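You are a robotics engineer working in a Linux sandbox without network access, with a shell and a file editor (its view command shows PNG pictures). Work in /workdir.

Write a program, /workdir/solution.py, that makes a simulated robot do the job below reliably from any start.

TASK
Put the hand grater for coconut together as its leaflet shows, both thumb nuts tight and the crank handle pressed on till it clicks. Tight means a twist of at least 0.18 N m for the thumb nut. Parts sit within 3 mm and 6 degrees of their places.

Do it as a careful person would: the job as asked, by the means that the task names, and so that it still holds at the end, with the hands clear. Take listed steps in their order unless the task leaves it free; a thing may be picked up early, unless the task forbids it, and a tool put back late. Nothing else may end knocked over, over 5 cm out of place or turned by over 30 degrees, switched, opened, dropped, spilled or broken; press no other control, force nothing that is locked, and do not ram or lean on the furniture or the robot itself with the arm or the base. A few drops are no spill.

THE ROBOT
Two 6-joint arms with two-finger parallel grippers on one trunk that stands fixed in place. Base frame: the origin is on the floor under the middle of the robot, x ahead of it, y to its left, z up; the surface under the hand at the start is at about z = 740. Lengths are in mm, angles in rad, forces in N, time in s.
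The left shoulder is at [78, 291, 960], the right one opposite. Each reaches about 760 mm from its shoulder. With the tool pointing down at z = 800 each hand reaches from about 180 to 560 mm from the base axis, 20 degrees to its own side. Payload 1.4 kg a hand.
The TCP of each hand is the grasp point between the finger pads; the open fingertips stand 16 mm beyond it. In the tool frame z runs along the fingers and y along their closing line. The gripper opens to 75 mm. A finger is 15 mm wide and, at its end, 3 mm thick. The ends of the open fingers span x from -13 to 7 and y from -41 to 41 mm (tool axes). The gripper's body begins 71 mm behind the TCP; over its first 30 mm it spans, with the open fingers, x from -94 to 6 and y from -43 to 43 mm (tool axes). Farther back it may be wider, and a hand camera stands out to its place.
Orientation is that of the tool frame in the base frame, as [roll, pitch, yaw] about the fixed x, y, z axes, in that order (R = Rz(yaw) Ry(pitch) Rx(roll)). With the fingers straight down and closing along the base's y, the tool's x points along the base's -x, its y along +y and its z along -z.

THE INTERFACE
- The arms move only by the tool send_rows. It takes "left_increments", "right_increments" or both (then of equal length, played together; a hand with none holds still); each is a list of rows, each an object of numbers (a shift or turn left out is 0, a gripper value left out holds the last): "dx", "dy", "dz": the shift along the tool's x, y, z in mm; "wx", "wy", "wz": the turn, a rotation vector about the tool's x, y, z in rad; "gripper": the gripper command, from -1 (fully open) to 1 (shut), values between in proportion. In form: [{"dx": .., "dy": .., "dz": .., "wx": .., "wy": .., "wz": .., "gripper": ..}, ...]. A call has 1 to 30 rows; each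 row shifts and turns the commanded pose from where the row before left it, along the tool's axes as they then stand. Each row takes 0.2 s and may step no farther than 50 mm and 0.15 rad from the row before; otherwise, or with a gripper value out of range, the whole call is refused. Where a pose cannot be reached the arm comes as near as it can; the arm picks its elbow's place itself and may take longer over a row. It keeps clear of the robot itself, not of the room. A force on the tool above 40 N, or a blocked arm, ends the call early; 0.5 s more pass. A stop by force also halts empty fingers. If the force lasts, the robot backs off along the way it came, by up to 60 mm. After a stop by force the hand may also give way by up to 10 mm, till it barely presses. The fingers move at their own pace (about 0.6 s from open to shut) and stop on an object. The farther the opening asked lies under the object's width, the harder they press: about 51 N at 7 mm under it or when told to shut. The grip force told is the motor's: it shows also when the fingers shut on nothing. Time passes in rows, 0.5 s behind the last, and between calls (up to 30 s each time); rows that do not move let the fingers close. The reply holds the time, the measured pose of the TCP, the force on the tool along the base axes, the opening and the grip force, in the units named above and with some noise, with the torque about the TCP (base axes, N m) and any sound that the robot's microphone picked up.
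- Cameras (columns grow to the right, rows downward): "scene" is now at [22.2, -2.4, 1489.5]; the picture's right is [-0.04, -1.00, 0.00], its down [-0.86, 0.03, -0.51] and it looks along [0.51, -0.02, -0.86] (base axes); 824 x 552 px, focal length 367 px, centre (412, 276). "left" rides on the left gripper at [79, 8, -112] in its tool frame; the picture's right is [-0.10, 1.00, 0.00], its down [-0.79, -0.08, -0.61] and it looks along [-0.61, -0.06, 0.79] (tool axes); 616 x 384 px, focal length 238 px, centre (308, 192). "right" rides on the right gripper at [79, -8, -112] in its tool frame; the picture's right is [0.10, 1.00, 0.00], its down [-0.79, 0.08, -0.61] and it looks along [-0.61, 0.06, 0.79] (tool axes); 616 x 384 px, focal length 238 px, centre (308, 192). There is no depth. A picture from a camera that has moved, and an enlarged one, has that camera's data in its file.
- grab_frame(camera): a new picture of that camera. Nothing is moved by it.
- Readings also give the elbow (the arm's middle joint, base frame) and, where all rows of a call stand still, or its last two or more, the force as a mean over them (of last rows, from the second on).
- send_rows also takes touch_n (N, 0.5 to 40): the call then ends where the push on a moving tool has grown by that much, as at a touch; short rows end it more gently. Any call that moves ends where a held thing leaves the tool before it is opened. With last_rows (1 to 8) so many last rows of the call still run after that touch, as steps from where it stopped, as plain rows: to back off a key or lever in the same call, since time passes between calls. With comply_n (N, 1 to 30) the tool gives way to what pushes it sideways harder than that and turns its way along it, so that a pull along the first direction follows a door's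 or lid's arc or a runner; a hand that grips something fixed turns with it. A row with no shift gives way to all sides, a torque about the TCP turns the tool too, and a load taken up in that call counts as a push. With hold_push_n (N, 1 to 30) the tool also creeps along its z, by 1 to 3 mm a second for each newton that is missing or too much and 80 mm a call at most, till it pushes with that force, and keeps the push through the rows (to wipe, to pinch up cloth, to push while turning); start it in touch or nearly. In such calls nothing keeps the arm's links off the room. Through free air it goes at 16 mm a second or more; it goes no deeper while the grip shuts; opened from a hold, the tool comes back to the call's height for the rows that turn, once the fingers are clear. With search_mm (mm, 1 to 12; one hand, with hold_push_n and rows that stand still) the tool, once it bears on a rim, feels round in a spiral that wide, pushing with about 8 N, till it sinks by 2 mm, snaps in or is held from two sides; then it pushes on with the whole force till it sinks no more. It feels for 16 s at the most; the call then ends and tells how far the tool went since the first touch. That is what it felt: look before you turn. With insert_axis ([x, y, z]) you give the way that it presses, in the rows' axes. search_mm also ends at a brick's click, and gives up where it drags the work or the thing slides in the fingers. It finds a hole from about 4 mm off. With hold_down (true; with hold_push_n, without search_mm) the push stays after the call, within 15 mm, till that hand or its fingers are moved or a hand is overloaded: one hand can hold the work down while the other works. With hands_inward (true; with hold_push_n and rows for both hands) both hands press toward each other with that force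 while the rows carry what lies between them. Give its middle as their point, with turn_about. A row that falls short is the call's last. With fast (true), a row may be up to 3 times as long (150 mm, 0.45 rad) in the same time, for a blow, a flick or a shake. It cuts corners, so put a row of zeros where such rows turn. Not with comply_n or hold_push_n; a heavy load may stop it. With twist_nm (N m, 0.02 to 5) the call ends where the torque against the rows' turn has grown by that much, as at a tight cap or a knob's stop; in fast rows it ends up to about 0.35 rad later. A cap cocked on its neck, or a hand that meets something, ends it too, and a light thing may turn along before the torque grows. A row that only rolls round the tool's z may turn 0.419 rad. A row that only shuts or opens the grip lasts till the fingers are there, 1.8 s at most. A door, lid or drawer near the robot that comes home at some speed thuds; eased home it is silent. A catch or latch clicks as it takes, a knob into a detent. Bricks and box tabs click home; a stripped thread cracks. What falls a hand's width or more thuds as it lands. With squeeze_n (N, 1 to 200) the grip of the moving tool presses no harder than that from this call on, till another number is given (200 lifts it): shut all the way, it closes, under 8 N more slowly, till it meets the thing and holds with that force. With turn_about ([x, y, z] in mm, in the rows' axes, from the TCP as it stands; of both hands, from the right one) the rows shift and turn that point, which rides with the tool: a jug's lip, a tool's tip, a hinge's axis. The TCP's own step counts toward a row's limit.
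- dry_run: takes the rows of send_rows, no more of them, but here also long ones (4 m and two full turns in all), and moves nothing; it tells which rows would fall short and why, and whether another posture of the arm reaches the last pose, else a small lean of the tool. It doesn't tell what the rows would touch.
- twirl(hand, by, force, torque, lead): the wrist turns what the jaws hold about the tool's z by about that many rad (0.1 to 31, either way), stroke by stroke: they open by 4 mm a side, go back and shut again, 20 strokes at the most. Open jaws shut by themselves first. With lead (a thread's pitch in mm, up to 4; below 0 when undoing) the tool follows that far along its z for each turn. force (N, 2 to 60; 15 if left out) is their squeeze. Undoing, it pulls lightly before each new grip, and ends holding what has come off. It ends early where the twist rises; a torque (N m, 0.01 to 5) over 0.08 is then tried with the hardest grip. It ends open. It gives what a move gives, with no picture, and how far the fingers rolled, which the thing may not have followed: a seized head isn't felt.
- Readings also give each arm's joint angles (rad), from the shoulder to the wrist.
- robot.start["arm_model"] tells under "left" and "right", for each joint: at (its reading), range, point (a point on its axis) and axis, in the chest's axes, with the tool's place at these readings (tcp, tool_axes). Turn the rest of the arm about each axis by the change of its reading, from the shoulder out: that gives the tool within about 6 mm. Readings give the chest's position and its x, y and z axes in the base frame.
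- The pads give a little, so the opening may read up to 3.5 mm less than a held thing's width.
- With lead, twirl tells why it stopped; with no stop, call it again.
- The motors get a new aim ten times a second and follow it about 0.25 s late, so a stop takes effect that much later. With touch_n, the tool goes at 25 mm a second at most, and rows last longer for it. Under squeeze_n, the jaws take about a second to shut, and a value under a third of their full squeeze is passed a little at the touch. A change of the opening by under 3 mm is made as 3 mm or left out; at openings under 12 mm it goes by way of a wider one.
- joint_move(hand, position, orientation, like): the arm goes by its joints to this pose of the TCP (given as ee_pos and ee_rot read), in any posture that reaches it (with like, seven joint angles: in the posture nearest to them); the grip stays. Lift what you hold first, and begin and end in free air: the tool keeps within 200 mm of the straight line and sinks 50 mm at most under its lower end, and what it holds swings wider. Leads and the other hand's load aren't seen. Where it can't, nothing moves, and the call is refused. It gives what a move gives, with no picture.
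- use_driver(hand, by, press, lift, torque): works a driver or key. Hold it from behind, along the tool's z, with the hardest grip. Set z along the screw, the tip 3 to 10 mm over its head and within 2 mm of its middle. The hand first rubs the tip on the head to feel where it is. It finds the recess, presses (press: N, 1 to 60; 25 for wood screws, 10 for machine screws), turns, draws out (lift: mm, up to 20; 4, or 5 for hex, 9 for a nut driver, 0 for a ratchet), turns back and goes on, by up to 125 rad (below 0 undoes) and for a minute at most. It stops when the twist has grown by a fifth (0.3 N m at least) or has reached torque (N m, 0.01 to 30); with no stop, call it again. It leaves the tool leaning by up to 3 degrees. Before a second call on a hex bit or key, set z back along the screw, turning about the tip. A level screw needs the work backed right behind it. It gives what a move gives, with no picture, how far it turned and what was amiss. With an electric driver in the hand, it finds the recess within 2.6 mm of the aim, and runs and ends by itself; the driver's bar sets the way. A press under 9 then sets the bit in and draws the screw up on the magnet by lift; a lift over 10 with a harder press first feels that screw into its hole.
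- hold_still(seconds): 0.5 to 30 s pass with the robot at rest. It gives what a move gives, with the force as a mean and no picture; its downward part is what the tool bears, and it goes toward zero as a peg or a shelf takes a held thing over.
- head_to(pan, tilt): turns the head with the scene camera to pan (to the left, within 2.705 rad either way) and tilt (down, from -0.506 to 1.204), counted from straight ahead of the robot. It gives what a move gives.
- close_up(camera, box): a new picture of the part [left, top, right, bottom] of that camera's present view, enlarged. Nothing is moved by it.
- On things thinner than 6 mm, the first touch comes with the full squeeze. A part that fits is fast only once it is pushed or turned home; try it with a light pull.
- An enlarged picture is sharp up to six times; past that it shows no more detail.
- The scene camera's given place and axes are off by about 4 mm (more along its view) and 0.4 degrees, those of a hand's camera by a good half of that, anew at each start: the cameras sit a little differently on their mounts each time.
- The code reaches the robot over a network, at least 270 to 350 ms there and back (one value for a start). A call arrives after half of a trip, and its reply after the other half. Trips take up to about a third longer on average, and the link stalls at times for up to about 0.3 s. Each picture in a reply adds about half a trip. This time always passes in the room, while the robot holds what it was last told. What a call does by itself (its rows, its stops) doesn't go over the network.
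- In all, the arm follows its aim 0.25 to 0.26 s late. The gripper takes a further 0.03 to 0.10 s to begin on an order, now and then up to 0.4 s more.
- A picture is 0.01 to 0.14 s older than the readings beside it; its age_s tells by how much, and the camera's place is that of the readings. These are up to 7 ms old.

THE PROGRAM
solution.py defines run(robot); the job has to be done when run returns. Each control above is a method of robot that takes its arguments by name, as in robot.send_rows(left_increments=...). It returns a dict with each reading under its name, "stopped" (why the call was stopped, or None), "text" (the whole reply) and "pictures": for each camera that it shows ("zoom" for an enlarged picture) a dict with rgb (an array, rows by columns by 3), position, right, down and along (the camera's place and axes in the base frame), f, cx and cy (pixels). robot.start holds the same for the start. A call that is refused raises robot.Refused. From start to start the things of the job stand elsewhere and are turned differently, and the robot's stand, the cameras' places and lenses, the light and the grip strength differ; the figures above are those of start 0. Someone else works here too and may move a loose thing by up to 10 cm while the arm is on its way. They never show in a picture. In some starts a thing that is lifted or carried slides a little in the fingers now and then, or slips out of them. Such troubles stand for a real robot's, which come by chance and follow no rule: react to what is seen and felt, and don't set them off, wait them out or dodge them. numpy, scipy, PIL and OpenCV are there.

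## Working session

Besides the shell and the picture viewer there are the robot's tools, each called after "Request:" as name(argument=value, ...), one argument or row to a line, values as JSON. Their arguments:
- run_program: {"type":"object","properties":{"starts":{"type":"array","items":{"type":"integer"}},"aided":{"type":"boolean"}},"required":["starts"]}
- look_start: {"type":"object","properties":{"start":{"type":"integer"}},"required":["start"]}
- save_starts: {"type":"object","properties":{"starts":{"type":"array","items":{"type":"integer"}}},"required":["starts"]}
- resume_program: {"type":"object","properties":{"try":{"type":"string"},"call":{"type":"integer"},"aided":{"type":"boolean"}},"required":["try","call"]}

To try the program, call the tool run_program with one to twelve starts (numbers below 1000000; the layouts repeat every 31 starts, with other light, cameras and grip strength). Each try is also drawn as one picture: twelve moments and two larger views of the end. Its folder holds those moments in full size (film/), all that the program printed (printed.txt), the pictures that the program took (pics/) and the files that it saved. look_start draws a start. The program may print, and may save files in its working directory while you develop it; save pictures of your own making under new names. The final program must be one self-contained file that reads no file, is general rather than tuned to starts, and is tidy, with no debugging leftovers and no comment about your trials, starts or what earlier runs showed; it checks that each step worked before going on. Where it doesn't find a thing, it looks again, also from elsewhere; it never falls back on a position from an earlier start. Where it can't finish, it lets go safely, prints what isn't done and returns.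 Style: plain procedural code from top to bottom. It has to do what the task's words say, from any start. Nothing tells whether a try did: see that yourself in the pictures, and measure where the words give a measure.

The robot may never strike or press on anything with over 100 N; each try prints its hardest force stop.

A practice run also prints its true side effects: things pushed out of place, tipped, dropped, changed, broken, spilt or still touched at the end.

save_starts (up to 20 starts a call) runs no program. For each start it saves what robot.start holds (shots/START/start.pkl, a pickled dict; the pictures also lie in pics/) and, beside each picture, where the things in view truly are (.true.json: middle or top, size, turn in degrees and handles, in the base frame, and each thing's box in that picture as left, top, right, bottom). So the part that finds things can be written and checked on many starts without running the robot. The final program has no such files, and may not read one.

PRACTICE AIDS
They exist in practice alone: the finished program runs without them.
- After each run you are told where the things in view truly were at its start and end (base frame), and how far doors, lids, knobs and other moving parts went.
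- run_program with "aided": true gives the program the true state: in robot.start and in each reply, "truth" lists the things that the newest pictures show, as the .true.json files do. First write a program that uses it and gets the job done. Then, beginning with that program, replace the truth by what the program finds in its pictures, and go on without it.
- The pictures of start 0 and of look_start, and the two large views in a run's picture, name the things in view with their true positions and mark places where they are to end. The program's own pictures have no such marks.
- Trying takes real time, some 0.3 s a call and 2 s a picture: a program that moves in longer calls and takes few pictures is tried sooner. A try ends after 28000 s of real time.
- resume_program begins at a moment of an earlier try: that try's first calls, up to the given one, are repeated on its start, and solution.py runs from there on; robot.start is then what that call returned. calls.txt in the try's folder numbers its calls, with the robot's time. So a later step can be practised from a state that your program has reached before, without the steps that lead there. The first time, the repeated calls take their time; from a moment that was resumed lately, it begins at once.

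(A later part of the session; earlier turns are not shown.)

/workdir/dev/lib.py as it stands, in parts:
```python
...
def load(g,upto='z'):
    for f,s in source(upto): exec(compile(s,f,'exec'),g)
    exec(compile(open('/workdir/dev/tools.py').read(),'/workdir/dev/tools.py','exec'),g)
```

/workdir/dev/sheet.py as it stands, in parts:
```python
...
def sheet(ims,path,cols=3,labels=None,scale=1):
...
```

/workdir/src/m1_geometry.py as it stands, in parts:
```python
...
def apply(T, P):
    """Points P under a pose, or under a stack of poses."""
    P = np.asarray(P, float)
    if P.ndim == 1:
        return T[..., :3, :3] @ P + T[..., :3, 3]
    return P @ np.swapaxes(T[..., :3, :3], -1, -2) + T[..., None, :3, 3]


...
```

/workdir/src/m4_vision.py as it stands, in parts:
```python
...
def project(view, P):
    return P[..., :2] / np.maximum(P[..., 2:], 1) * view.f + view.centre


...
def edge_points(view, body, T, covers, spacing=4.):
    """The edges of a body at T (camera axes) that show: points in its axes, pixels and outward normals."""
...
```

```bash
cd /workdir; cat src/m5_motion.py src/m6_plan.py src/m7_handle.py src/m8_steps.py
```

```text
# ---------------------------------------------------------------- keeping clear

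def held_by(hand):
    return next((name for name, part in now.parts.items() if part.on == hand), None)


def obstacles(skip=()):
    """The parts that stand about, as shapes with their poses."""
    return [(part.shape, where(name)) for name, part in now.parts.items() if name not in skip and part.on not in HANDS]


def room_for(body, T, things, far=25.):
    """How much room, up to far, a body at T has to the table, the clutter and the things."""
    P = apply(T, body.dots)
    room, low, high = min(far, room_over_clutter(P)), P.min(0) - far, P.max(0) + far
    for other, S in things:
        Q = apply(S, other.dots)
        Q = Q[((Q > low) & (Q < high)).all(1)]
        if len(Q) and room > 0:
            room = min(room, clearance(body.solids, apply(inv(T), Q), room).min(),
                       clearance(other.solids, apply(inv(S), P), room).min())
    return room


def room_over_clutter(P):
    return P[:, 2].min() - TABLE


def hand_room(T, opening, things):
    return room_for(gripper_shape(round(opening / 2) * 2), T, things)


# ---------------------------------------------------------------- moving and looking

def call(name, **args):
    try:
        reply = getattr(now.robot, name)(**args)
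    except now.robot.Refused as why:
        raise Trouble(f'{name} was refused: {why}')
    if 'left_ee_pos' in reply:
        now.reply, now.read = reply, {hand: read_pose(reply, hand) for hand in HANDS}
    return reply


def opening_of(hand):
    return now.reply[hand + '_gripper_width']


def grip_value(opening):
    return float(np.clip(1 - opening / 37.6, -1, 1))


def as_row(T):
    return dict(zip(('dx', 'dy', 'dz', 'wx', 'wy', 'wz'), map(float, untwist(T))))


def rows_along(poses, step=40., turn=.13):
    """Rows along a line of poses, evenly paced."""
    cost = np.cumsum([0] + [max(d / step, a / turn) + 1e-9 for d, a in map(gap, poses, poses[1:])])
    marks = np.interp(np.linspace(0, cost[-1], int(cost[-1]) + 2), cost, np.arange(len(poses)))
    line = []
    for mark in marks:
        i = min(int(mark), len(poses) - 2)
        line.append(poses[i] @ twist(untwist(inv(poses[i]) @ poses[i + 1]) * (mark - i)))
    return [as_row(inv(A) @ B) for A, B in zip(line, line[1:])]


def send(hand, rows, **options):
    for i in range(0, len(rows), 30):
        reply = call('send_rows', **{hand + '_increments': rows[i:i + 30]}, **options)
        if reply['stopped']:
            raise Trouble(f"the {hand} arm stopped: {reply['stopped']}")
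    return reply


def slide(hand, T, step=25.):
    """Go straight toward a true pose, by what the readings still lack of it."""
    return send(hand, rows_along([now.read[hand], as_read(hand, T)], step))


def settle(hand, T, mm=1., deg=.6, tries=4):
    """Go straight to a true pose in free air, and make up for the joints' sag and friction."""
    for _ in range(tries):
        off, turned = gap(tool(hand), T)
        if off < mm and turned < deg * DEG:
            break
        slide(hand, T)


def shift_rows(hand, shifts, step=10.):
    """Rows through a list of shifts, each from the present pose and along the base's axes."""
    T = tool(hand)
    line = [now.read[hand]] + [as_read(hand, shifted(T, d)) for d in shifts]
    return [row for pair in zip(line, line[1:]) for row in rows_along(pair, step)]


def set_grip(hand, opening):
    call('send_rows', **{hand + '_increments': [{'gripper': grip_value(opening)}]})
    if opening == 0 or abs(opening_of(hand) - opening) > 3:
        call('hold_still', seconds=.5)


def route(hand, goal, opening):
    """Legs of true poses from here to the goal that keep clear of everything: direct, or over the top."""
    base, errors = arm_errors(hand)
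    things, load, start = obstacles(), held_by(hand), tool(hand)

    def room(T):
        free = hand_room(T, opening, things)
        return min(free, room_for(now.parts[load].shape, T @ relative(load), things)) if load else free

    def angles(T):
        q = joints(inv(base) @ T)
        slack = np.array([.03, .03, .25, .03, .03, .03])
        return np.clip(q, JOINT_LOW + np.maximum(errors, 0) + slack, JOINT_HIGH + np.minimum(errors, 0) - slack)

    ends = [(T[:3, 3], room(T)) for T in (start, goal)]
    first, last = joints(inv(base) @ start), joints(inv(base) @ goal)
    lows = sorted({start[2, 3], goal[2, 3]})
    for height, inward in [(None, 0)] + [(lows[-1] + h, back) for h in (0, 30, 60, 100, 150) for back in (0, 70, 150)]:
        stops = [first, last]
        if height is not None:
            for T in (start, goal):
                toward = unit((base[:3, 3] - T[:3, 3]) * (1, 1, 0))
                stops.insert(-1, angles(shifted(T, UP * (height - T[2, 3]) + toward * inward)))
        legs = [[base @ chain(q) for q in np.linspace(a, b, int(np.abs(b - a).max() / .04) + 2)]
                for a, b in zip(stops, stops[1:]) if np.abs(b - a).max() > 1e-3]
        if all(room(T) >= min(20, *[free - 2 + .15 * norm(T[:3, 3] - p) for p, free in ends]) for leg in legs for T in leg):
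            return legs
    raise Trouble(f'no free way for the {hand} hand')


def travel(hand, goal, opening=None):
    """Take the hand to a true pose along a free way, and open it meanwhile if told."""
    rows = []
    for leg in route(hand, goal, max(opening or 0, opening_of(hand))):
        rows += rows_along([as_read(hand, T) for T in leg]) + [{'dx': 0.}]
    if rows and opening is not None:
        rows[0]['gripper'] = grip_value(opening)
    if rows:
        send(hand, rows)
    elif opening is not None:
        set_grip(hand, opening)


def photo(hand, P=None):
    """A view from a hand camera, enlarged round the points P if they leave room for that."""
    if P is not None:
        wide = now.lens[hand]
        size = wide.centre * 2
        u = project(wide, apply(inv(camera(hand)), P))
        low, high = np.clip(u.min(0) - 18, 0, size), np.clip(u.max(0) + 18, 0, size * (1, .78))
        half = size / 2 * max(.33, ((high - low) / size).max())
        if half[0] < .4 * size[0]:
            middle = np.clip((low + high) / 2, half, size - half)
            box_px = [int(v) for v in np.r_[middle - half, middle + half]]
            return as_view(hand, call('close_up', camera=hand, box=box_px)['pictures']['zoom'])
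    return as_view(hand, call('grab_frame', camera=hand)['pictures'][hand])


def look(hand, *names):
    """Measure the named parts, and the others in view with them. Tells whether all named ones were found."""
    view = photo(hand, np.concatenate([apply(where(n), now.parts[n].shape.corners) for n in names]) if names else None)
    order = sorted(now.parts, key=lambda n: (n != 'frame', -np.ptp(now.parts[n].shape.corners, axis=0).prod()))
    now.fits = {n: measure(view, n) for n in order if now.parts[n].on in ('table', 'frame', hand)}
    now.view = view
    return all(now.fits[n] and now.fits[n].good for n in names)


# ---------------------------------------------------------------- choosing hands and grips

def grips_at(point, closing, width, opening, tilts=range(-60, 61, 10), down=(0, 0, -1), cost=0., beyond=0.):
    """Grips that close on a point of a part along a line, either way round, tilted about that line."""
    found = []
    for y in (np.array(closing, float), -np.array(closing, float)):
        for tilt in tilts:
            z = rot(y * tilt * DEG) @ down
            found.append(Bag(T=axes(np.cross(y, z), y, z, point) @ pose((2, 0, -beyond)), width=width, opening=opening,
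                             cost=cost + (tilt / 60) ** 2))
    return found


def spins(axis, step):
    return [pose(w=np.array(axis) * a * DEG) for a in range(0, 360, step)]


def spun(grips, turns):
    return [Bag(**{**vars(grip), 'T': S @ grip.T}) for S in turns for grip in grips]


HALF_TURNS = spins(UP, 180)
GRIPS = dict(
    pan=spun(sum([grips_at((x, 63.6, 29), (0, 1, 0), 2.7, 16, tilts=range(-40, 41, 10), cost=abs(x) / 80) for x in (0, 22, -22)]
                 + [grips_at((46.6, y, 27), (1, 0, 0), 2.7, 16, cost=.5) for y in (0, 46, -46)], []), HALF_TURNS),
    block=spun(grips_at((0, 14, 33), (1, 0, 0), 23, 44), HALF_TURNS),
    roller=spun(grips_at((2, 0, 0), (0, 1, 0), 46, 70, tilts=range(-45, 46, 15)), spins((1, 0, 0), 15)),
    hopper=grips_at((0, 0, 36), (0, 1, 0), 56, 75) + grips_at((0, 0, 36), (1, 0, 0), 66, 75, cost=.3),
    nut=spun(grips_at((0, 0, 21), (0, 1, 0), 26, 48, tilts=range(-45, 46, 15)), spins(UP, 15)[:12]),
    crank=grips_at((21.7, 0, -28), (1, 0, 0), 6.6, 26, down=(0, -1, 0), beyond=7, tilts=range(-40, 41, 10))
    + grips_at((21.7, 0, -28), (1, 0, 0), 6.6, 26, down=(0, 1, 0), beyond=7, tilts=range(-40, 41, 10)),
    pusher=spun(grips_at((0, 0, 73), (0, 1, 0), 30, 54, tilts=range(-60, 61, 15)), spins(UP, 15)[:12]),
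    frame=spun(sum([grips_at((60, y, 104), (1, 0, 0), 16, 40) for y in (-45, 45)], []), HALF_TURNS))
AHEAD = 45.


def backed(T, d):
    return T @ pose((0, 0, -d))


def pick_poses(T):
    """The poses that a pick with the tool at T goes through."""
    return [T, backed(T, AHEAD / 2), backed(T, AHEAD), shifted(T, UP * 35)]


def strain(hand, stacks):
    """A cost for how near the joints come to their limits in these poses; endless if too near."""
    room = np.min([joint_room(hand, T) for T in stacks], 0)
    return np.where(room > .04, 1.5 * np.exp(-room / .12), np.inf)


def crowding(poses, opening, things):
    """A cost for how near the gripper comes to things in these poses; endless if too near."""
    least = np.inf
    for T in poses:
        least = min(least, hand_room(T, opening, things))
        if least < 1.5:
            return np.inf
    return 1.5 * np.exp(-least / 3)


def choose(name, goals, start=None, hands=HANDS, upright=False, patience=400):
    """The best hand, grip and goal to take a part from its pose to one of the goals, or None.

    A goal has the part's pose T, the shift to it from where the part is brought first (above), and a cost.
    """
    grips, things, best = GRIPS[kind_of(name)], obstacles([name]), None
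    if not goals:
        return None
    G, start = np.array([grip.T for grip in grips]), where(name) if start is None else start
    take, put = start @ G, np.array([goal.T for goal in goals])[:, None] @ G
    above = np.array([goal.above for goal in goals])[:, None]
    costs = np.array([strain(hand, pick_poses(take)) + strain(hand, [put, shifted(put, above), backed(put, 30)]) for hand in hands])
    costs += np.array([grip.cost for grip in grips]) + np.array([goal.cost for goal in goals])[:, None]
    costs += 2 + take[:, 2, 2] + put[..., 2, 2] + (np.where(put[..., 2, 2] < -.998, 0, np.inf) if upright else 0)
    at_start, checks = {}, 0
    for index in np.argsort(costs, axis=None):
        h, k, g = np.unravel_index(index, costs.shape)
        if costs[h, k, g] >= (best.cost - .15 if best else np.inf) or checks > patience:
            break
        if g not in at_start:
            at_start[g] = crowding(pick_poses(take[g])[:3], grips[g].opening, things + [(now.parts[name].shape, start)])
        cost = costs[h, k, g] + at_start[g]
        if cost < (best.cost if best else np.inf):
            T, checks = put[k, g], checks + 1
            cost += crowding([T, shifted(T, goals[k].above / 2), backed(T, 30)], grips[g].width + 10, things)
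            if cost < (best.cost if best else np.inf):
                best = Bag(hand=hands[h], grip=grips[g], goal=goals[k], cost=cost)
    return best


def goal_on(on, T, above, cost=0.):
    """A place for a part on the frame or the table, and where it is brought first, in that carrier's axes."""
    S = where(on)
    return Bag(on=on, pose=T, T=S @ T, above=S[:3, :3] @ above, cost=cost)


def pan_goals():
    """The gripper is too wide for the walls, so the pan is set down short, if need be with its far end raised."""
    goals = [goal_on('frame', S @ pose((0, -70, 17), (pitch * DEG, 0, 0)) @ pose((0, 70 - short, 0)) @ turn,
                     S[:3, :3] @ (0, -45, 120), pitch / 25 + short / 100)
             for S in HALF_TURNS for turn in HALF_TURNS for short in (30, 36, 44, 53) for pitch in (0, 8, 15)]
    others = obstacles(['pan', 'frame'])
    return [goal for goal in goals if room_for(SHAPES['pan'], goal.T, others) > 3]


# ---------------------------------------------------------------- picking up and letting go

def park(hand):
    """Draw a hand back to its own side."""
    side = 1 if hand == 'left' else -1
    goal = ARM_BASE[hand] @ chain([side * .9, -.1, 1.75, 1.4, 0, 0])
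    if gap(tool(hand), goal)[0] > 60:
        travel(hand, goal)


def use(hand):
    park(HANDS[1 - HANDS.index(hand)])


def reach_for(hand, name, grip):
    """Bring the open fingers round a part, looking at it on the way."""
    use(hand)
    travel(hand, backed(where(name) @ grip.T, AHEAD), grip.opening)
    for ahead in (AHEAD / 2, 0):
        if not look(hand, name):
            raise Trouble(f'the {name} is not where it was')
        slide(hand, backed(where(name) @ grip.T, ahead))
    settle(hand, where(name) @ grip.T, 1.2, 1.)


def pick(hand, name, grip):
    reach_for(hand, name, grip)
    T = inv(tool(hand)) @ where(name)
    set_grip(hand, 0)
    if not -4.5 < opening_of(hand) - grip.width < 3:
        set_grip(hand, grip.opening)
        send(hand, shift_rows(hand, [-tool(hand)[:3, 2] * AHEAD], 25))
        raise Trouble(f'the fingers did not close well on the {name}')
    note(name, hand, shifted(T, (0, -(T @ grip.T)[1, 3], 0)), [1.5] * 3 + [.04] * 3)
    send(hand, shift_rows(hand, [UP * 35], 15))
    if not look(hand, name):
        raise Trouble(f'the {name} is not in the fingers')


def let_go(hand, on, width):
    """Open the fingers and draw back; the part is then noted on the table or the frame."""
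    name = held_by(hand)
    note(name, on, inv(where(on)) @ where(name), [2.5] * 3 + [.04] * 3)
    set_grip(hand, width + 10)
    send(hand, shift_rows(hand, [-tool(hand)[:3, 2] * 30], 15))


def aim(hand, goal, shift=0):
    """The tool's pose that brings its part to the goal, which is told on the frame or the table."""
    return shifted(where(goal.on) @ goal.pose, shift) @ inv(relative(held_by(hand)))


# ---------------------------------------------------------------- the leaflet's steps

def must_see(hand, *names):
    if not look(hand, *names):
        raise Trouble(f"the {hand} camera does not find the {' and '.join(names)}")


def bring(plan, name, stops, mm, deg):
    """Carry a part over its goal and down to the last of the stops (shares of the way), till it is lined up."""
    hand, goal = plan.hand, plan.goal
    travel(hand, aim(hand, goal, goal.above))
    for share in stops:
        must_see(hand, name, 'frame')
        slide(hand, aim(hand, goal, goal.above * share), 15)
    for _ in range(4):
        must_see(hand, name, 'frame')
        T = shifted(where(goal.on) @ goal.pose, goal.above * stops[-1])
        off, turned = gap(where(name), T)
        say('lined up', untwist(inv(T) @ where(name)) * [1, 1, 1, 57.3, 57.3, 57.3])
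        if off < mm and turned < deg * DEG:
            break
        settle(hand, aim(hand, goal, goal.above * stops[-1]), mm * .7, deg * .7, 3)


def push_plan():
    """A hand and a line of poses in which shut fingers push the pan's near wall home, leaning back as they go."""
    side = HALF_TURNS[int(relative('pan')[1, 3] > 0)]
    x, y = (side @ relative('pan'))[:2, 3]
    things, best = obstacles(['pan']), None
    for tip in grips_at((0, 0, 0), (0, 1, 0), 0, 0, tilts=(-30, -15, 0, 15, 30), beyond=15):
        for first, last in ((10, 30), (20, 30), (15, 40), (25, 40), (35, 45), (45, 50)):
            line = [where('frame') @ side @ pose((x * (1 - s), (y - 76) * (1 - s) - 67 * s, 40), ((first + (last - first) * s) * DEG, 0, 0))
                    @ tip.T for s in np.linspace(0, 1, 5)]
            poses = line + [backed(line[0], 35), backed(line[-1], 30)]
            for hand in HANDS:
                cost = strain(hand, poses) + tip.cost + last / 100
                if cost < (best.cost if best else np.inf):
                    cost += crowding(poses, 0, things)
                    if cost < (best.cost if best else np.inf):
                        best = Bag(hand=hand, line=[inv(where('frame')) @ T for T in line], cost=cost)
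    return best


def push_pan():
    plan = push_plan()
    hand = plan.hand
    use(hand)
    travel(hand, backed(where('frame') @ plan.line[0], 35), 0)
    must_see(hand, 'frame')
    settle(hand, where('frame') @ plan.line[0], 2., 1.5, 2)
    send(hand, rows_along([now.read[hand]] + [as_read(hand, where('frame') @ T) for T in plan.line[1:]], 8., .08))
    say('pushed', err(hand, where('frame') @ plan.line[-1]))
    note('pan', 'frame', pose((0, 0, 14)), [2, 4, 1, .02, .01, .03])
    look(hand, 'frame', 'pan')
    say('pushed', err(hand, where('frame') @ plan.line[-1]), rel('pan'))
    settle(hand, where('frame') @ plan.line[-1], 1., 1.5, 2)
    doubt_more('pan', [1, 3, 1, .02, .01, .02])
    send(hand, shift_rows(hand, [-tool(hand)[:3, 2] * 30], 15))
    look(hand, 'frame', 'pan')
    say('pan', rel('pan'))


def block_goals(sides):
    return [goal_on('frame', HALF_TURNS[k] @ pose((60, 0, 81.6)) @ turn, UP * 68) for k in sides for turn in HALF_TURNS]


def roller_goals():
    return [goal_on('frame', S @ pose((0, 0, 99.6)) @ turn, UP * 62) for S in HALF_TURNS for turn in spins((1, 0, 0), 15)]
```

```bash
cd /workdir; cat dev/lib.py dev/tools.py dev/exp.py dev/ovs.py dev/sheet.py; cat solution.py; cat runs/008_start0/solution.py 2>/dev/null | head -80; ls runs/008_start0
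```

```text
"""dev loader: exec the modules into the caller's globals"""
import glob,sys,pickle,json,time
sys.path.insert(0,'/workdir/dev')
def source(upto='z'):
    return [(f,open(f).read()) for f in sorted(glob.glob('/workdir/src/m*.py')) if f.split('/')[-1][:len(upto)]<=upto]
def load(g,upto='z'):
    for f,s in source(upto): exec(compile(s,f,'exec'),g)
    exec(compile(open('/workdir/dev/tools.py').read(),'/workdir/dev/tools.py','exec'),g)
import pickle,json,time,os
from sheet import sheet
np.set_printoptions(precision=2,suppress=True,linewidth=200)
TRUE_NAMES={'grater frame':'frame','catch pan':'pan','bearing block':'block','pinned roller':'roller','feed hopper':'hopper','wooden pusher':'pusher','crank handle':'crank','thumb nut':'nut'}
def truth_poses(things):
    out={};cnt={}
    for t in things:
        k=TRUE_NAMES.get(t['name'])
        if not k or 'centre' not in t: continue
        n=k
        if k in('block','nut'): cnt[k]=cnt.get(k,0)+1; n=f'{k} {cnt[k]}'
        x,y,z=t['centre']; a=t['yaw']*DEG
        if k=='roller': T=pose((x,y,763),(0,0,a+np.pi/2))@pose((-15,0,0))
        elif k=='crank': T=pose((x,y,753.5),(0,0,a-np.pi/2))@pose(w=(88*DEG,0,0))@pose((-34.5,0,27))
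        else: T=pose((x,y,740),(0,0,a))
        out[n]=T
    return out
def overlay(view,names=None,scale=1,poses=None):
    im=cv2.resize(view.rgb,None,fx=scale,fy=scale,interpolation=cv2.INTER_CUBIC).copy()
    for n in names or now.parts:
        T=poses[n] if poses else inv(camera(view.hand))@where(n)
        p=edge_points(view,SHAPES[kind_of(n)],T,covers_in(view,n),spacing=3/scale)
        for x,y in (p.u+.5)*scale-.5: im[int(round(y)),int(round(x))]=(0,255,255)
    return im

def say(*a):
    open('dbg.txt','a').write(f"[{DEV.n}|{now.reply.get('time',0) if hasattr(now,'reply') else 0:.0f}] "+' '.join(str(x) for x in a)+'\n')
DEV=Bag(n=0,log=[],views=0)
def brief(r,h):
    return f"pos {np.array(r[h+'_ee_pos'])} F {np.array(r[h+'_ft_force'])} M {np.array(r[h+'_torque'])} w {r[h+'_gripper_width']} g {r[h+'_grasp_force']}"
def wrap_dev():
    g=globals(); call0=g['call']; look0=g['look']
    def call_(name,**a):
        try: r=call0(name,**a)
        except Trouble as e: say('REFUSED',e); raise
        finally: DEV.n+=1
        hs=[h for h in HANDS if h+'_increments' in a or a.get('hand')==h]
        if name not in('grab_frame','close_up'):
            extra=[l for l in r['text'].split('\n') if not any(l.startswith(k) for k in ('left_','right_','time','chest','head'))]
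            say(name,{k:(len(v) if k.endswith('increments') else v) for k,v in a.items()},*[brief(r,h) for h in hs if h+'_ee_pos' in r],'STOP '+r['stopped'] if r.get('stopped') else '',*extra)
        DEV.log.append(dict(n=DEV.n,name=name,args=a,reply={k:v for k,v in r.items() if k!='pictures'}))
        return r
    def look_(hand,*names,**k):
        C0=tool(hand); t=time.time(); ok=look0(hand,*names,**k); d=gap(C0,tool(hand))
        say(f'look {hand} {names} ok={bool(ok)} f={now.view.f:.0f} {time.time()-t:.1f}s corr {d[0]:.1f}mm {d[1]/DEG:.2f}deg',*[f"{n[:3]}{n[-1] if ' ' in n else ''} {f.count}/{f.quality:.2f}/{f.surprise:.1f}"+('' if f.good else '!') for n,f in now.fits.items() if f])
        keep_view(now.view)
        return ok
    g['call']=call_; g['look']=look_
def keep_view(v):
    os.makedirs('ov',exist_ok=True); cv2.imwrite(f'ov/{DEV.n:04d}.jpg',overlay(v)[...,::-1],[1,90])
    pickle.dump(dict(hand=v.hand,rgb=v.rgb,f=v.f,centre=v.centre,read=v.read,opening=opening_of(v.hand),C=camera(v.hand),mount=mount(v.hand),parts={n:(p.on,where(n)) for n,p in now.parts.items()},
        good={n:bool(f and f.good) for n,f in getattr(now,'fits',{}).items()}),open(f'ov/{DEV.n:04d}.pkl','wb'))
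def checkpoint(tag=''):
    d={k:v for k,v in vars(now).items() if k not in('robot','view','fits','reply')}
    d['parts']={n:{k:v for k,v in vars(p).items() if k!='shape'} for n,p in now.parts.items()}
    d['reply']={k:v for k,v in now.reply.items() if k not in('pictures',)}
    pickle.dump((d,DEV.n),open(f'ck{DEV.n}.pkl','wb')); say('CHECKPOINT',DEV.n,tag)
def restore(robot,path):
    d,DEV.n=pickle.load(open(path,'rb')); vars(now).update(d); now.robot=robot
    now.parts={n:Bag(shape=SHAPES[kind_of(n)],**p) for n,p in d['parts'].items()}
    if 'left_ee_pos' in robot.start: now.reply=robot.start; now.read={h:read_pose(robot.start,h) for h in HANDS}
def from_truth(things):
    for n,T in truth_poses(things).items(): note(n,'table',T,[1,1,.3,.004,.004,.015] if n not in('crank','roller') else [2,2,2,.05,.05,.05])
def rel(n,on='frame'):
    d=untwist(inv(where(on))@where(n)); return np.r_[d[:3],d[3:]/DEG]
def err(h,T):
    S=tool(h); return np.r_[S[:3,3]-T[:3,3],rotvec(S[:3,:3]@T[:3,:3].T)/DEG]
import sys,traceback; sys.path.insert(0,'/workdir/dev')
import lib; lib.load(globals()); wrap_dev()
def guarded(f,robot):
    try: f(robot)
    except Exception: say(traceback.format_exc()); print(traceback.format_exc()[-600:])
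    finally: pickle.dump(DEV.log,open('log.pkl','wb'))
def show(p): say('PLAN',p.hand,f'cost {p.cost:.2f}','grip',untwist(p.grip.T),'goal',untwist(p.goal.pose))
import sys,cv2,glob; sys.path.insert(0,'/workdir/dev')
from sheet import sheet
run=glob.glob(f'/workdir/runs/{int(sys.argv[1]):03d}_*')[0]; w=[int(a) for a in sys.argv[2:]]
sheet([cv2.imread(f'{run}/ov/{k:04d}.jpg')[...,::-1] for k in w],'/workdir/tmp/a.png',3 if len(w)>4 else 2,w)
import numpy as np, cv2
def sheet(ims,path,cols=3,labels=None,scale=1):
    h=max(i.shape[0] for i in ims); w=max(i.shape[1] for i in ims); rows=(len(ims)+cols-1)//cols
    W=np.zeros((rows*h,cols*w,3),np.uint8)
    for k,i in enumerate(ims):
        i=np.ascontiguousarray(i).copy()
        if labels: cv2.putText(i,str(labels[k]),(4,16),0,.55,(255,255,0),2)
        W[k//cols*h:k//cols*h+i.shape[0],k%cols*w:k%cols*w+i.shape[1]]=i
    if scale!=1: W=cv2.resize(W,None,fx=scale,fy=scale,interpolation=cv2.INTER_AREA)
    cv2.imwrite(path,W[:,:,::-1])
exec(open('/workdir/dev/exp.py').read())
def main(robot):
    begin(robot); h='right'; B=ARM_BASE[h]; rng=np.random.default_rng(0); out=[]
    cmd=now.read[h].copy()
    def go(poses):
        nonlocal cmd
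        rows=[]
        for T in poses: rows.append(as_row(inv(cmd)@T)); cmd=T
        for i in range(0,len(rows),30): call('send_rows',right_increments=rows[i:i+30])
    def rec(tag): out.append((tag,cmd.copy(),now.read[h].copy(),now.reply['time'],now.reply['right_ft_force']))
    A=pose((490,-110,925),(0,0,.1))@pose(w=(0,np.pi-20*DEG,0)); q0=joints(inv(B)@A); qs=joints(inv(B)@cmd)
    go([B@chain(q) for q in np.linspace(qs,q0,20)[1:]]); rec('arrive')
    for k in range(8): call('hold_still',seconds=.5); rec('hold')
    for k in range(8): go([cmd]); rec('zero')
    for k in range(4): go([cmd]*10); rec('zero10')
    def target(): return shifted(A,rng.uniform(-4,4,3))
    for k in range(12): go([target()]); rec('plain')
    pat=np.array([.6,1,-1,1,1,1])*DEG; pat2=np.array([.6,1,1,1,1,1])*DEG
    for tag,p,amps in (('d1',pat,[1.2,-.9,.6,-.3,0]),('d2',pat,[2,-1.7,1.4,-1.1,.8,-.6,.4,-.2,0]),('d3',pat,[1,1,-.75,-.75,.5,.5,-.25,-.25,0]),('d4',pat,[.5,-.5]*4+[0]),('d5',pat2,[1.2,-.9,.6,-.3,0])):
        for k in range(12):
            q=joints(inv(B)@target()); go([B@chain(q+a*p) for a in amps]); rec(tag)
    for tag,n in (('down1',1),('down4',4),('down10',10)):
        for k in range(8):
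            T=target(); go([shifted(T,UP*25)]*3+[shifted(T,UP*z) for z in np.linspace(25,0,n+1)[1:]]); rec(tag)
    pickle.dump(out,open('ident.pkl','wb'))
    # robot body map
    res=[]
    for h in HANDS:
      s=1 if h=='left' else -1
      for k in range(150):
        T=pose((rng.uniform(150,340),s*rng.uniform(-200,600),rng.uniform(755,830)))
        az=np.arctan2(T[1,3]-300*s,T[0,3]-60); T=T@pose(w=(0,0,az))@pose(w=(0,np.pi-rng.uniform(-25,35)*DEG,0))@pose(w=(rng.uniform(-.3,.3),0,0))@pose(w=(0,0,rng.uniform(-1.9,1.9)))
        if joint_room(h,T)<.03: continue
        U=shifted(T,UP*120)
        rows=[as_row(inv(now.read[h])@U),as_row(inv(U)@T)] if h=='left' else [as_row(inv(cmd)@U),as_row(inv(U)@T)]
        try: r=robot.dry_run(**{h+'_increments':rows})
        except robot.Refused as e: res.append((h,T,'refused '+str(e))); continue
        res.append((h,T,r['text']))
    pickle.dump(res,open('body.pkl','wb'))
def run(robot): guarded(main,robot)
exec(open('/workdir/dev/exp.py').read())
def main(robot):
    begin(robot); from_truth(robot.start['truth'] if isinstance(robot.start['truth'],list) else robot.start['truth']['things'])
    for h in HANDS: look(h)
    p=choose('pan',pan_goals()); show(p); h=p.hand
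    pick(h,'pan',p.grip); say('in hand',untwist(relative('pan')@p.grip.T)); checkpoint('pan held')
    bring(p,'pan',[.9,.45,.04],1.5,1.5)
    slide(h,aim(h,p.goal)); look(h,'pan','frame'); say('pan',rel('pan'))
    let_go(h,'frame',6); doubt_more('pan',[2,2,6,.15,.02,.02]); look(h,'pan','frame'); say('pan',rel('pan')); checkpoint('pan set')
    push_pan(); checkpoint('pan in')
    sides=[0,1]
    for n in ('block 1','block 2'):
        p=choose(n,block_goals(sides)); show(p); h=p.hand; sides.remove(int(p.goal.pose[0,3]<0))
        pick(h,n,p.grip); say('in hand',untwist(relative(n)@p.grip.T))
        bring(p,n,[.85,.73],.6,.8); checkpoint(n+' over')
        for k in range(6):
            send(h,shift_rows(h,[-UP*(9 if k else 8)],5)); doubt_more(n,[.5]*3+[.01]*3); look(h,n,'frame'); say(n,rel(n))
        let_go(h,'frame',23); look(h,n,'frame'); say(n,rel(n)); checkpoint(n+' in')
def run(robot): guarded(main,robot)
calls.txt
ck129.pkl
ck144.pkl
ck15.pkl
ck37.pkl
ck48.pkl
ck81.pkl
ck96.pkl
dbg.txt
film
film.png
log.pkl
ov
pics
printed.txt
solution.py
```

View /workdir/start0/pics/000_scene.png

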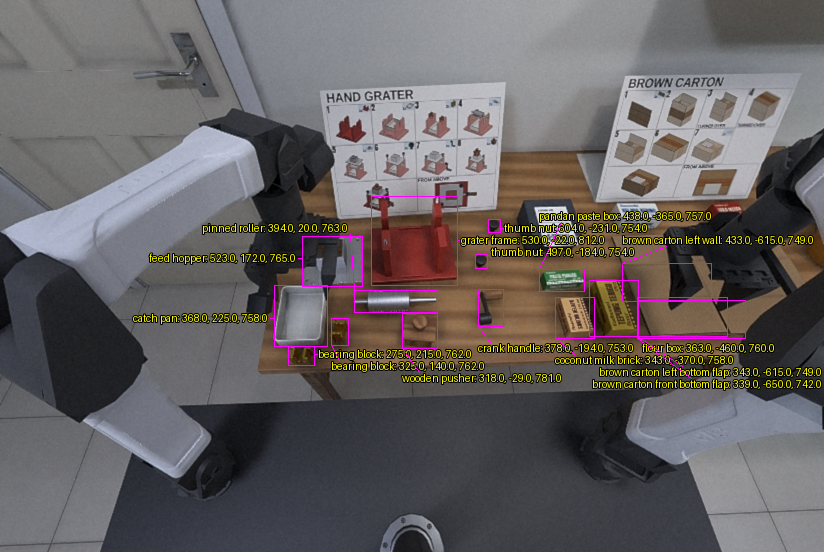

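```bash
cd /workdir; grep -n "PLAN\|reach\|pan \[" runs/008_start0/dbg.txt | cut -c1-520 | head -20; python - <<'E'
import pickle
L=pickle.load(open('runs/008_start0/log.pkl','rb'))
for e in L:
    if 'reach' in e['reply'].get('text',''):
        print(e['reply']['text']); print(e['reply'].keys()); break
for e in L[::-1]:
    if e['name'] in('grab_frame','close_up'): print(e['reply']['text'][:600]); print(e['reply'].keys()); print(e['reply'].get('truth')); break
E
```

```text
3:[2|0] PLAN left cost 1.37 grip [ 2.   63.6  29.    3.14  0.    0.  ] goal [ 0.   37.16 25.8  -0.26  0.   -0.  ]
41:[34|44] pan [ -0.49  39.04  31.01 -15.18   0.28  -0.01]
45:[37|47] pan [ 4.29 36.   26.38 -6.45 -2.84  1.01]
60:[48|70] pan [ 7.45 -3.44 16.49 -1.39 -1.37  0.76]
62:[48|70] PLAN right cost 0.79 grip [ -0.   -15.73  32.    -1.93   1.93   0.52] goal [-60.     0.    81.6    0.     0.     3.14]
125:[96|125] PLAN left cost 1.05 grip [ 0.   15.88 32.32  2.03  2.03 -0.36] goal [60.   0.  81.6  0.   0.   0. ]
131:[102|138] send_rows {'left_increments': 1} pos [298.6 134.  788.3] F [-0.6  0.2  1.1] M [ 0.01 -0.03 -0.02] w 44.2 g 0.1  left hand out of reach, approached as far as the arm can: row 1 (row 1: the arm would meet the robot's body; short by 12.0 mm and 0.0 rad) left joints allow a turn about the tool's z of: [2.793, -1.571]
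132:[103|139] send_rows {'left_increments': 1} pos [298.7 134.  786.1] F [-0.8  0.1  0.9] M [ 0.02  0.01 -0.01] w 44.2 g 0.0  left hand out of reach, approached as far as the arm can: row 1 (row 1: the arm would meet the robot's body; short by 11.0 mm and 0.0 rad) left joints allow a turn about the tool's z of: [2.618, -1.571]
time: 137.7
left_ee_pos: [298.6, 134.0, 788.3]
left_ee_rot: [-3.098, 0.393, 3.041]
left_ft_force: [-0.6, 0.2, 1.1]
left_torque: [0.01, -0.03, -0.02]
left_gripper_width: 44.2
left_grasp_force: 0.1
left_joint angles: [0.627, 0.211, 0.0, 2.456, 0.112, 1.724, 0.487]
left_elbow: [120.9, 256.0, 1218.0]
left hand out of reach, approached as far as the arm can: row 1 (row 1: the arm would meet the robot's body; short by 12.0 mm and 0.0 rad)
right_ee_pos: [190.0, -466.3, 1016.2]
right_ee_rot: [-3.107, 0.093, 2.299]
right_ft_force: [-0.6, 0.0, -0.4]
right_torque: [0.0, 0.01, 0.01]
right_gripper_width: 32.6
right_grasp_force: 0.1
right_joint angles: [-0.876, -0.141, 0.0, 1.801, 1.388, 1.602, -0.031]
right_elbow: [49.2, -287.0, 1221.0]
left joints allow a turn about the tool's z of: [2.793, -1.571]
chest position: [-0.0, -0.1, 959.9]
chest axes: [[1.0, 0.0, 0.0], [0.0, 1.0, 0.0], [0.0, 0.0, 1.0]]
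head pan, tilt: [-0.035, 1.033]
dict_keys(['stopped', 'text', 'time', 'left_ee_pos', 'left_ee_rot', 'left_ft_force', 'left_torque', 'left_gripper_width', 'left_grasp_force', 'left_joint angles', 'left_elbow', 'left hand out of reach, approached as far as the arm can', 'right_ee_pos', 'right_ee_rot', 'right_ft_force', 'right_torque', 'right_gripper_width', 'right_grasp_force', 'right_joint angles', 'right_elbow', "left joints allow a turn about the tool's z of", 'chest position', 'chest axes', 'head pan, tilt', 'truth'])
1.45 times; it has an f, cx and cy of its own
dict_keys(['stopped', 'text', '1.45 times; it has an f, cx and cy of its own', 'truth'])
[{'name': 'grater frame', 'centre': [530.0, -22.0, 812.0], 'size': [200.0, 160.0, 144.0], 'yaw': 92.0, 'tilt': 0, 'foot_top_z': [740.0, 884.0]}, {'name': 'catch pan', 'centre': [528.0, -18.0, 776.0], 'size': [96.0, 130.0, 36.0], 'yaw': 92.0, 'tilt': 0, 'foot_top_z': [758.0, 794.0]}, {'name': 'bearing block', 'centre': [495.0, 1.0, 784.0], 'size': [23.0, 40.0, 44.0], 'yaw': 32.0, 'tilt': 0, 'foot_top_z': [762.0, 806.0]}, {'name': 'bearing block', 'centre': [528.0, 38.0, 844.0], 'size': [23.0, 40.0, 44.0], 'yaw': 92.0, 'tilt': 0, 'foot_top_z': [822.0, 866.0]}, {'name': 'pinned roller', 'centre': [394.0, 20.0, 763.0], 'size': [48.0, 48.0, 182.0], 'yaw': -180.0, 'tilt': 90, 'foot_top_z': [734.0, 793.0]}, {'name': 'feed hopper', 'centre': [523.0, 172.0, 765.0], 'size': [140.0, 136.0, 50.0], 'yaw': -88.0, 'tilt': 0, 'foot_top_z': [740.0, 790.0]}, {'name': 'wooden pusher', 'centre': [318.0, -29.0, 781.0], 'size': [68.0, 58.0, 82.0], 'yaw': 83.0, 'tilt': 0, 'foot_top_z': [740.0, 822.0]}, {'name': 'crank handle', 'centre': [378.0, -194.0, 753.0], 'size': [81.0, 27.0, 69.0], 'yaw': 6.0, 'tilt': 88, 'foot_top_z': [735.0, 770.0]}, {'name':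 'thumb nut', 'centre': [497.0, -184.0, 754.0], 'size': [28.0, 28.0, 28.0], 'yaw': -178.0, 'tilt': 0, 'foot_top_z': [740.0, 768.0]}, {'name': 'thumb nut', 'centre': [604.0, -231.0, 754.0], 'size': [28.0, 28.0, 28.0], 'yaw': -161.0, 'tilt': 0, 'foot_top_z': [740.0, 768.0]}, {'name': 'grater leaflet', 'centre': [755.0, -37.0, 873.0], 'size': [420.0, 193.0, 265.0], 'yaw': -87.0, 'tilt': 0, 'foot_top_z': [740.0, 1005.0]}, {'name': 'flour box', 'centre': [363.0, -460.0, 760.0], 'size': [120.0, 55.0, 40.0], 'yaw': 0.0, 'tilt': 0, 'foot_top_z': [740.0, 780.0]}, {'name': 'coconut milk brick', 'centre': [343.0, -370.0, 758.0], 'size': [80.0, 50.0, 36.0], 'yaw': 2.0, 'tilt': 0, 'foot_top_z': [740.0, 776.0]}, {'name': 'brown carton left bottom flap', 'centre': [343.0, -615.0, 749.0], 'handles': [[309.0, -642.0, 750.0]], 'moves': 'turns', 'axis': [0.0, -1.0, 0.03], 'pivot': [386.0, -615.0, 749.0], 'now': 0.0, 'shut_open': [90.0, 0.0]}, {'name': 'brown carton front bottom flap', 'centre': [339.0, -650.0, 742.0], 'handles': [[305.0, -611.0, 742.0]], 'moves': 'turns', 'axis': [0.0, 1.0, 0.0], 'pivot': [383.0, -650.0, 742.0], 'now': 0.0, 'shut_open': [90.0, 0.0]}, {'name': 'pandan paste box', 'centre': [438.0, -365.0, 757.0], 'size': [85.0, 34.0, 34.0], 'yaw': -87.0, 'tilt': 0, 'foot_top_z': [740.0, 774.0]}]
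```

```bash
cd /workdir; ls runs/008_start0/ov | grep jpg | tr '\n' ' '; python dev/ovs.py 8 1 2 18 30 37 48
```

```text
0001.jpg 0002.jpg 0005.jpg 0007.jpg 0015.jpg 0018.jpg 0020.jpg 0022.jpg 0024.jpg 0028.jpg 0032.jpg 0034.jpg 0037.jpg 0040.jpg 0044.jpg 0048.jpg 0050.jpg 0052.jpg 0060.jpg 0062.jpg 0064.jpg 0066.jpg 0070.jpg 0074.jpg 0078.jpg 0083.jpg 0085.jpg 0087.jpg 0089.jpg 0091.jpg 0093.jpg 0096.jpg 0099.jpg 0101.jpg 0108.jpg 0110.jpg 0112.jpg 0114.jpg 0118.jpg 0122.jpg 0126.jpg 0131.jpg 0133.jpg 0135.jpg 0137.jpg 0139.jpg 0141.jpg 0144.jpg [ WARN:0@0.013] global loadsave.cpp:275 findDecoder imread_('/workdir/runs/008_start0/ov/0030.jpg'): can't open/read file: check file path/integrity
Traceback (most recent call last):
  File "/workdir/dev/ovs.py", line 4, in <module>
    sheet([cv2.imread(f'{run}/ov/{k:04d}.jpg')[...,::-1] for k in w],'/workdir/tmp/a.png',3 if len(w)>4 else 2,w)
           ~~~~~~~~~~~~~~~~~~~~~~~~~~~~~~~~~~~^^^^^^^^^^
TypeError: 'NoneType' object is not subscriptable
```

```bash
cd /workdir; python dev/ovs.py 8 1 20 32 48 66 87
```

```text
(no output)
```

View /workdir/tmp/a.png

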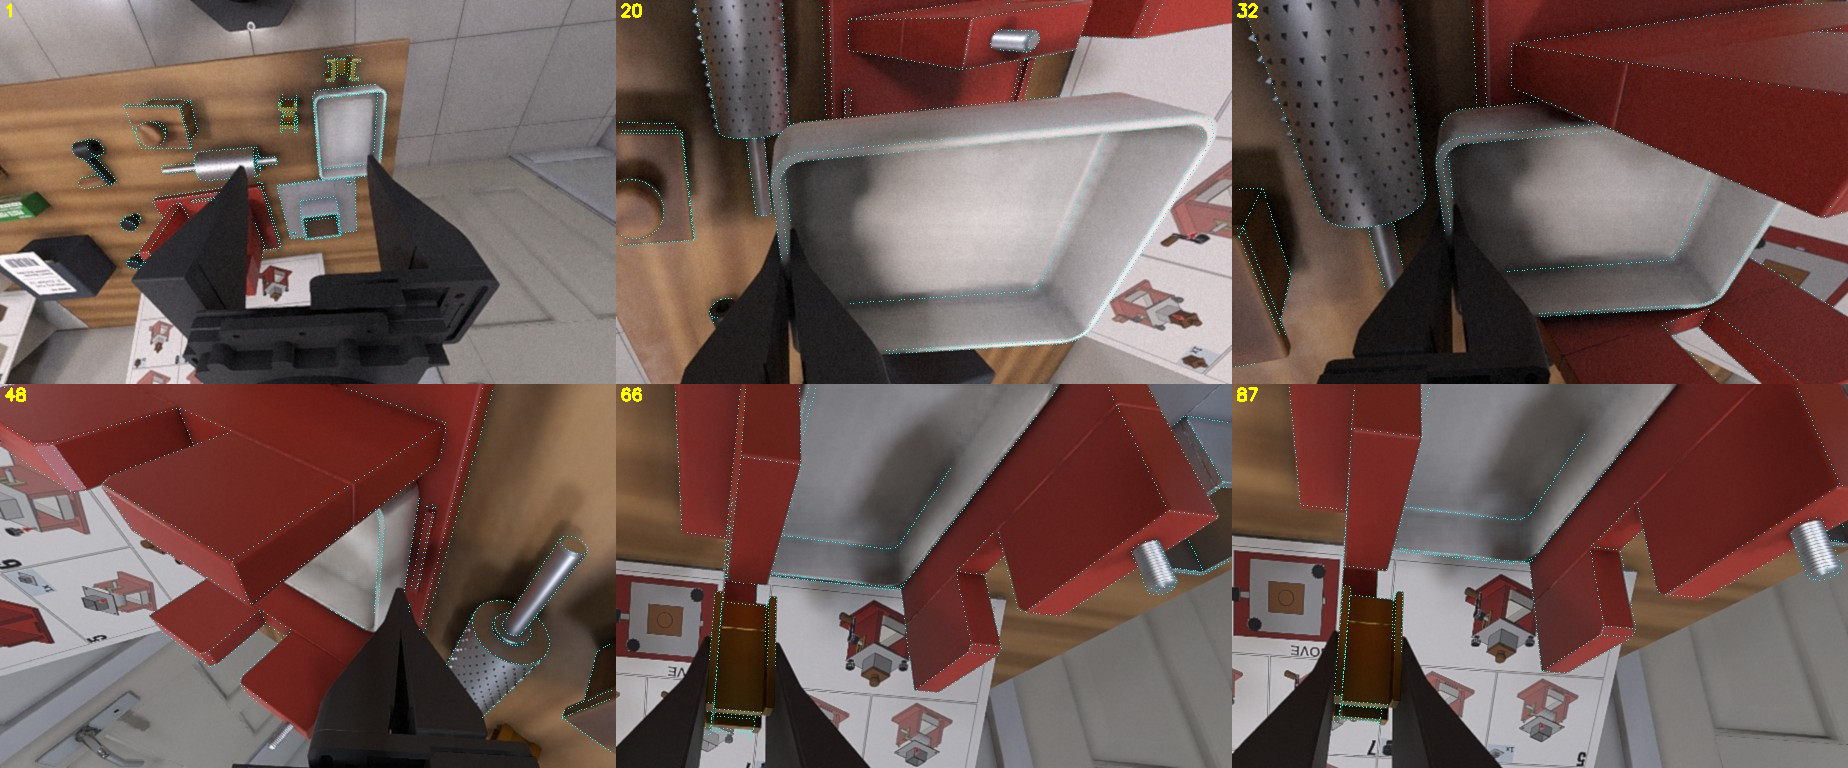

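```bash
cd /workdir; cat > tmp/z1.py <<'E'
import sys; sys.path.insert(0,'/workdir/dev'); import lib; lib.load(globals())
ims=[]
for n,b in ((48,(340,0,540,280)),(40,None),(44,None),(18,None)):
    d=pickle.load(open(f'runs/008_start0/ov/{n:04d}.pkl','rb'))
    F=inv(d['C'])@d['parts']['frame'][1]; v=Bag(f=d['f'],centre=d['centre'])
    c=project(v,apply(F,np.array([0,70,14.])))
    x0,y0=int(np.clip(c[0]-100,0,416)),int(np.clip(c[1]-100,0,184)); s=4
    im=cv2.resize(d['rgb'][y0:y0+200,x0:x0+200],None,fx=s,fy=s,interpolation=cv2.INTER_CUBIC)
    im=np.uint8(255*(im/255.)**.6)
    p=edge_points(Bag(rgb=d['rgb'],**vars(v)),SHAPES['frame'],F,[],spacing=3)
    for x,y in (p.u-(x0,y0)+.5)*s-.5:
        if 0<=x<799 and 0<=y<799: cv2.circle(im,(int(round(x)),int(round(y))),1,(0,255,255),-1)
    ims.append(im)
sheet(ims,'tmp/a.png',2,scale=.8)
E
python tmp/z1.py
```

```text
(no output)
```

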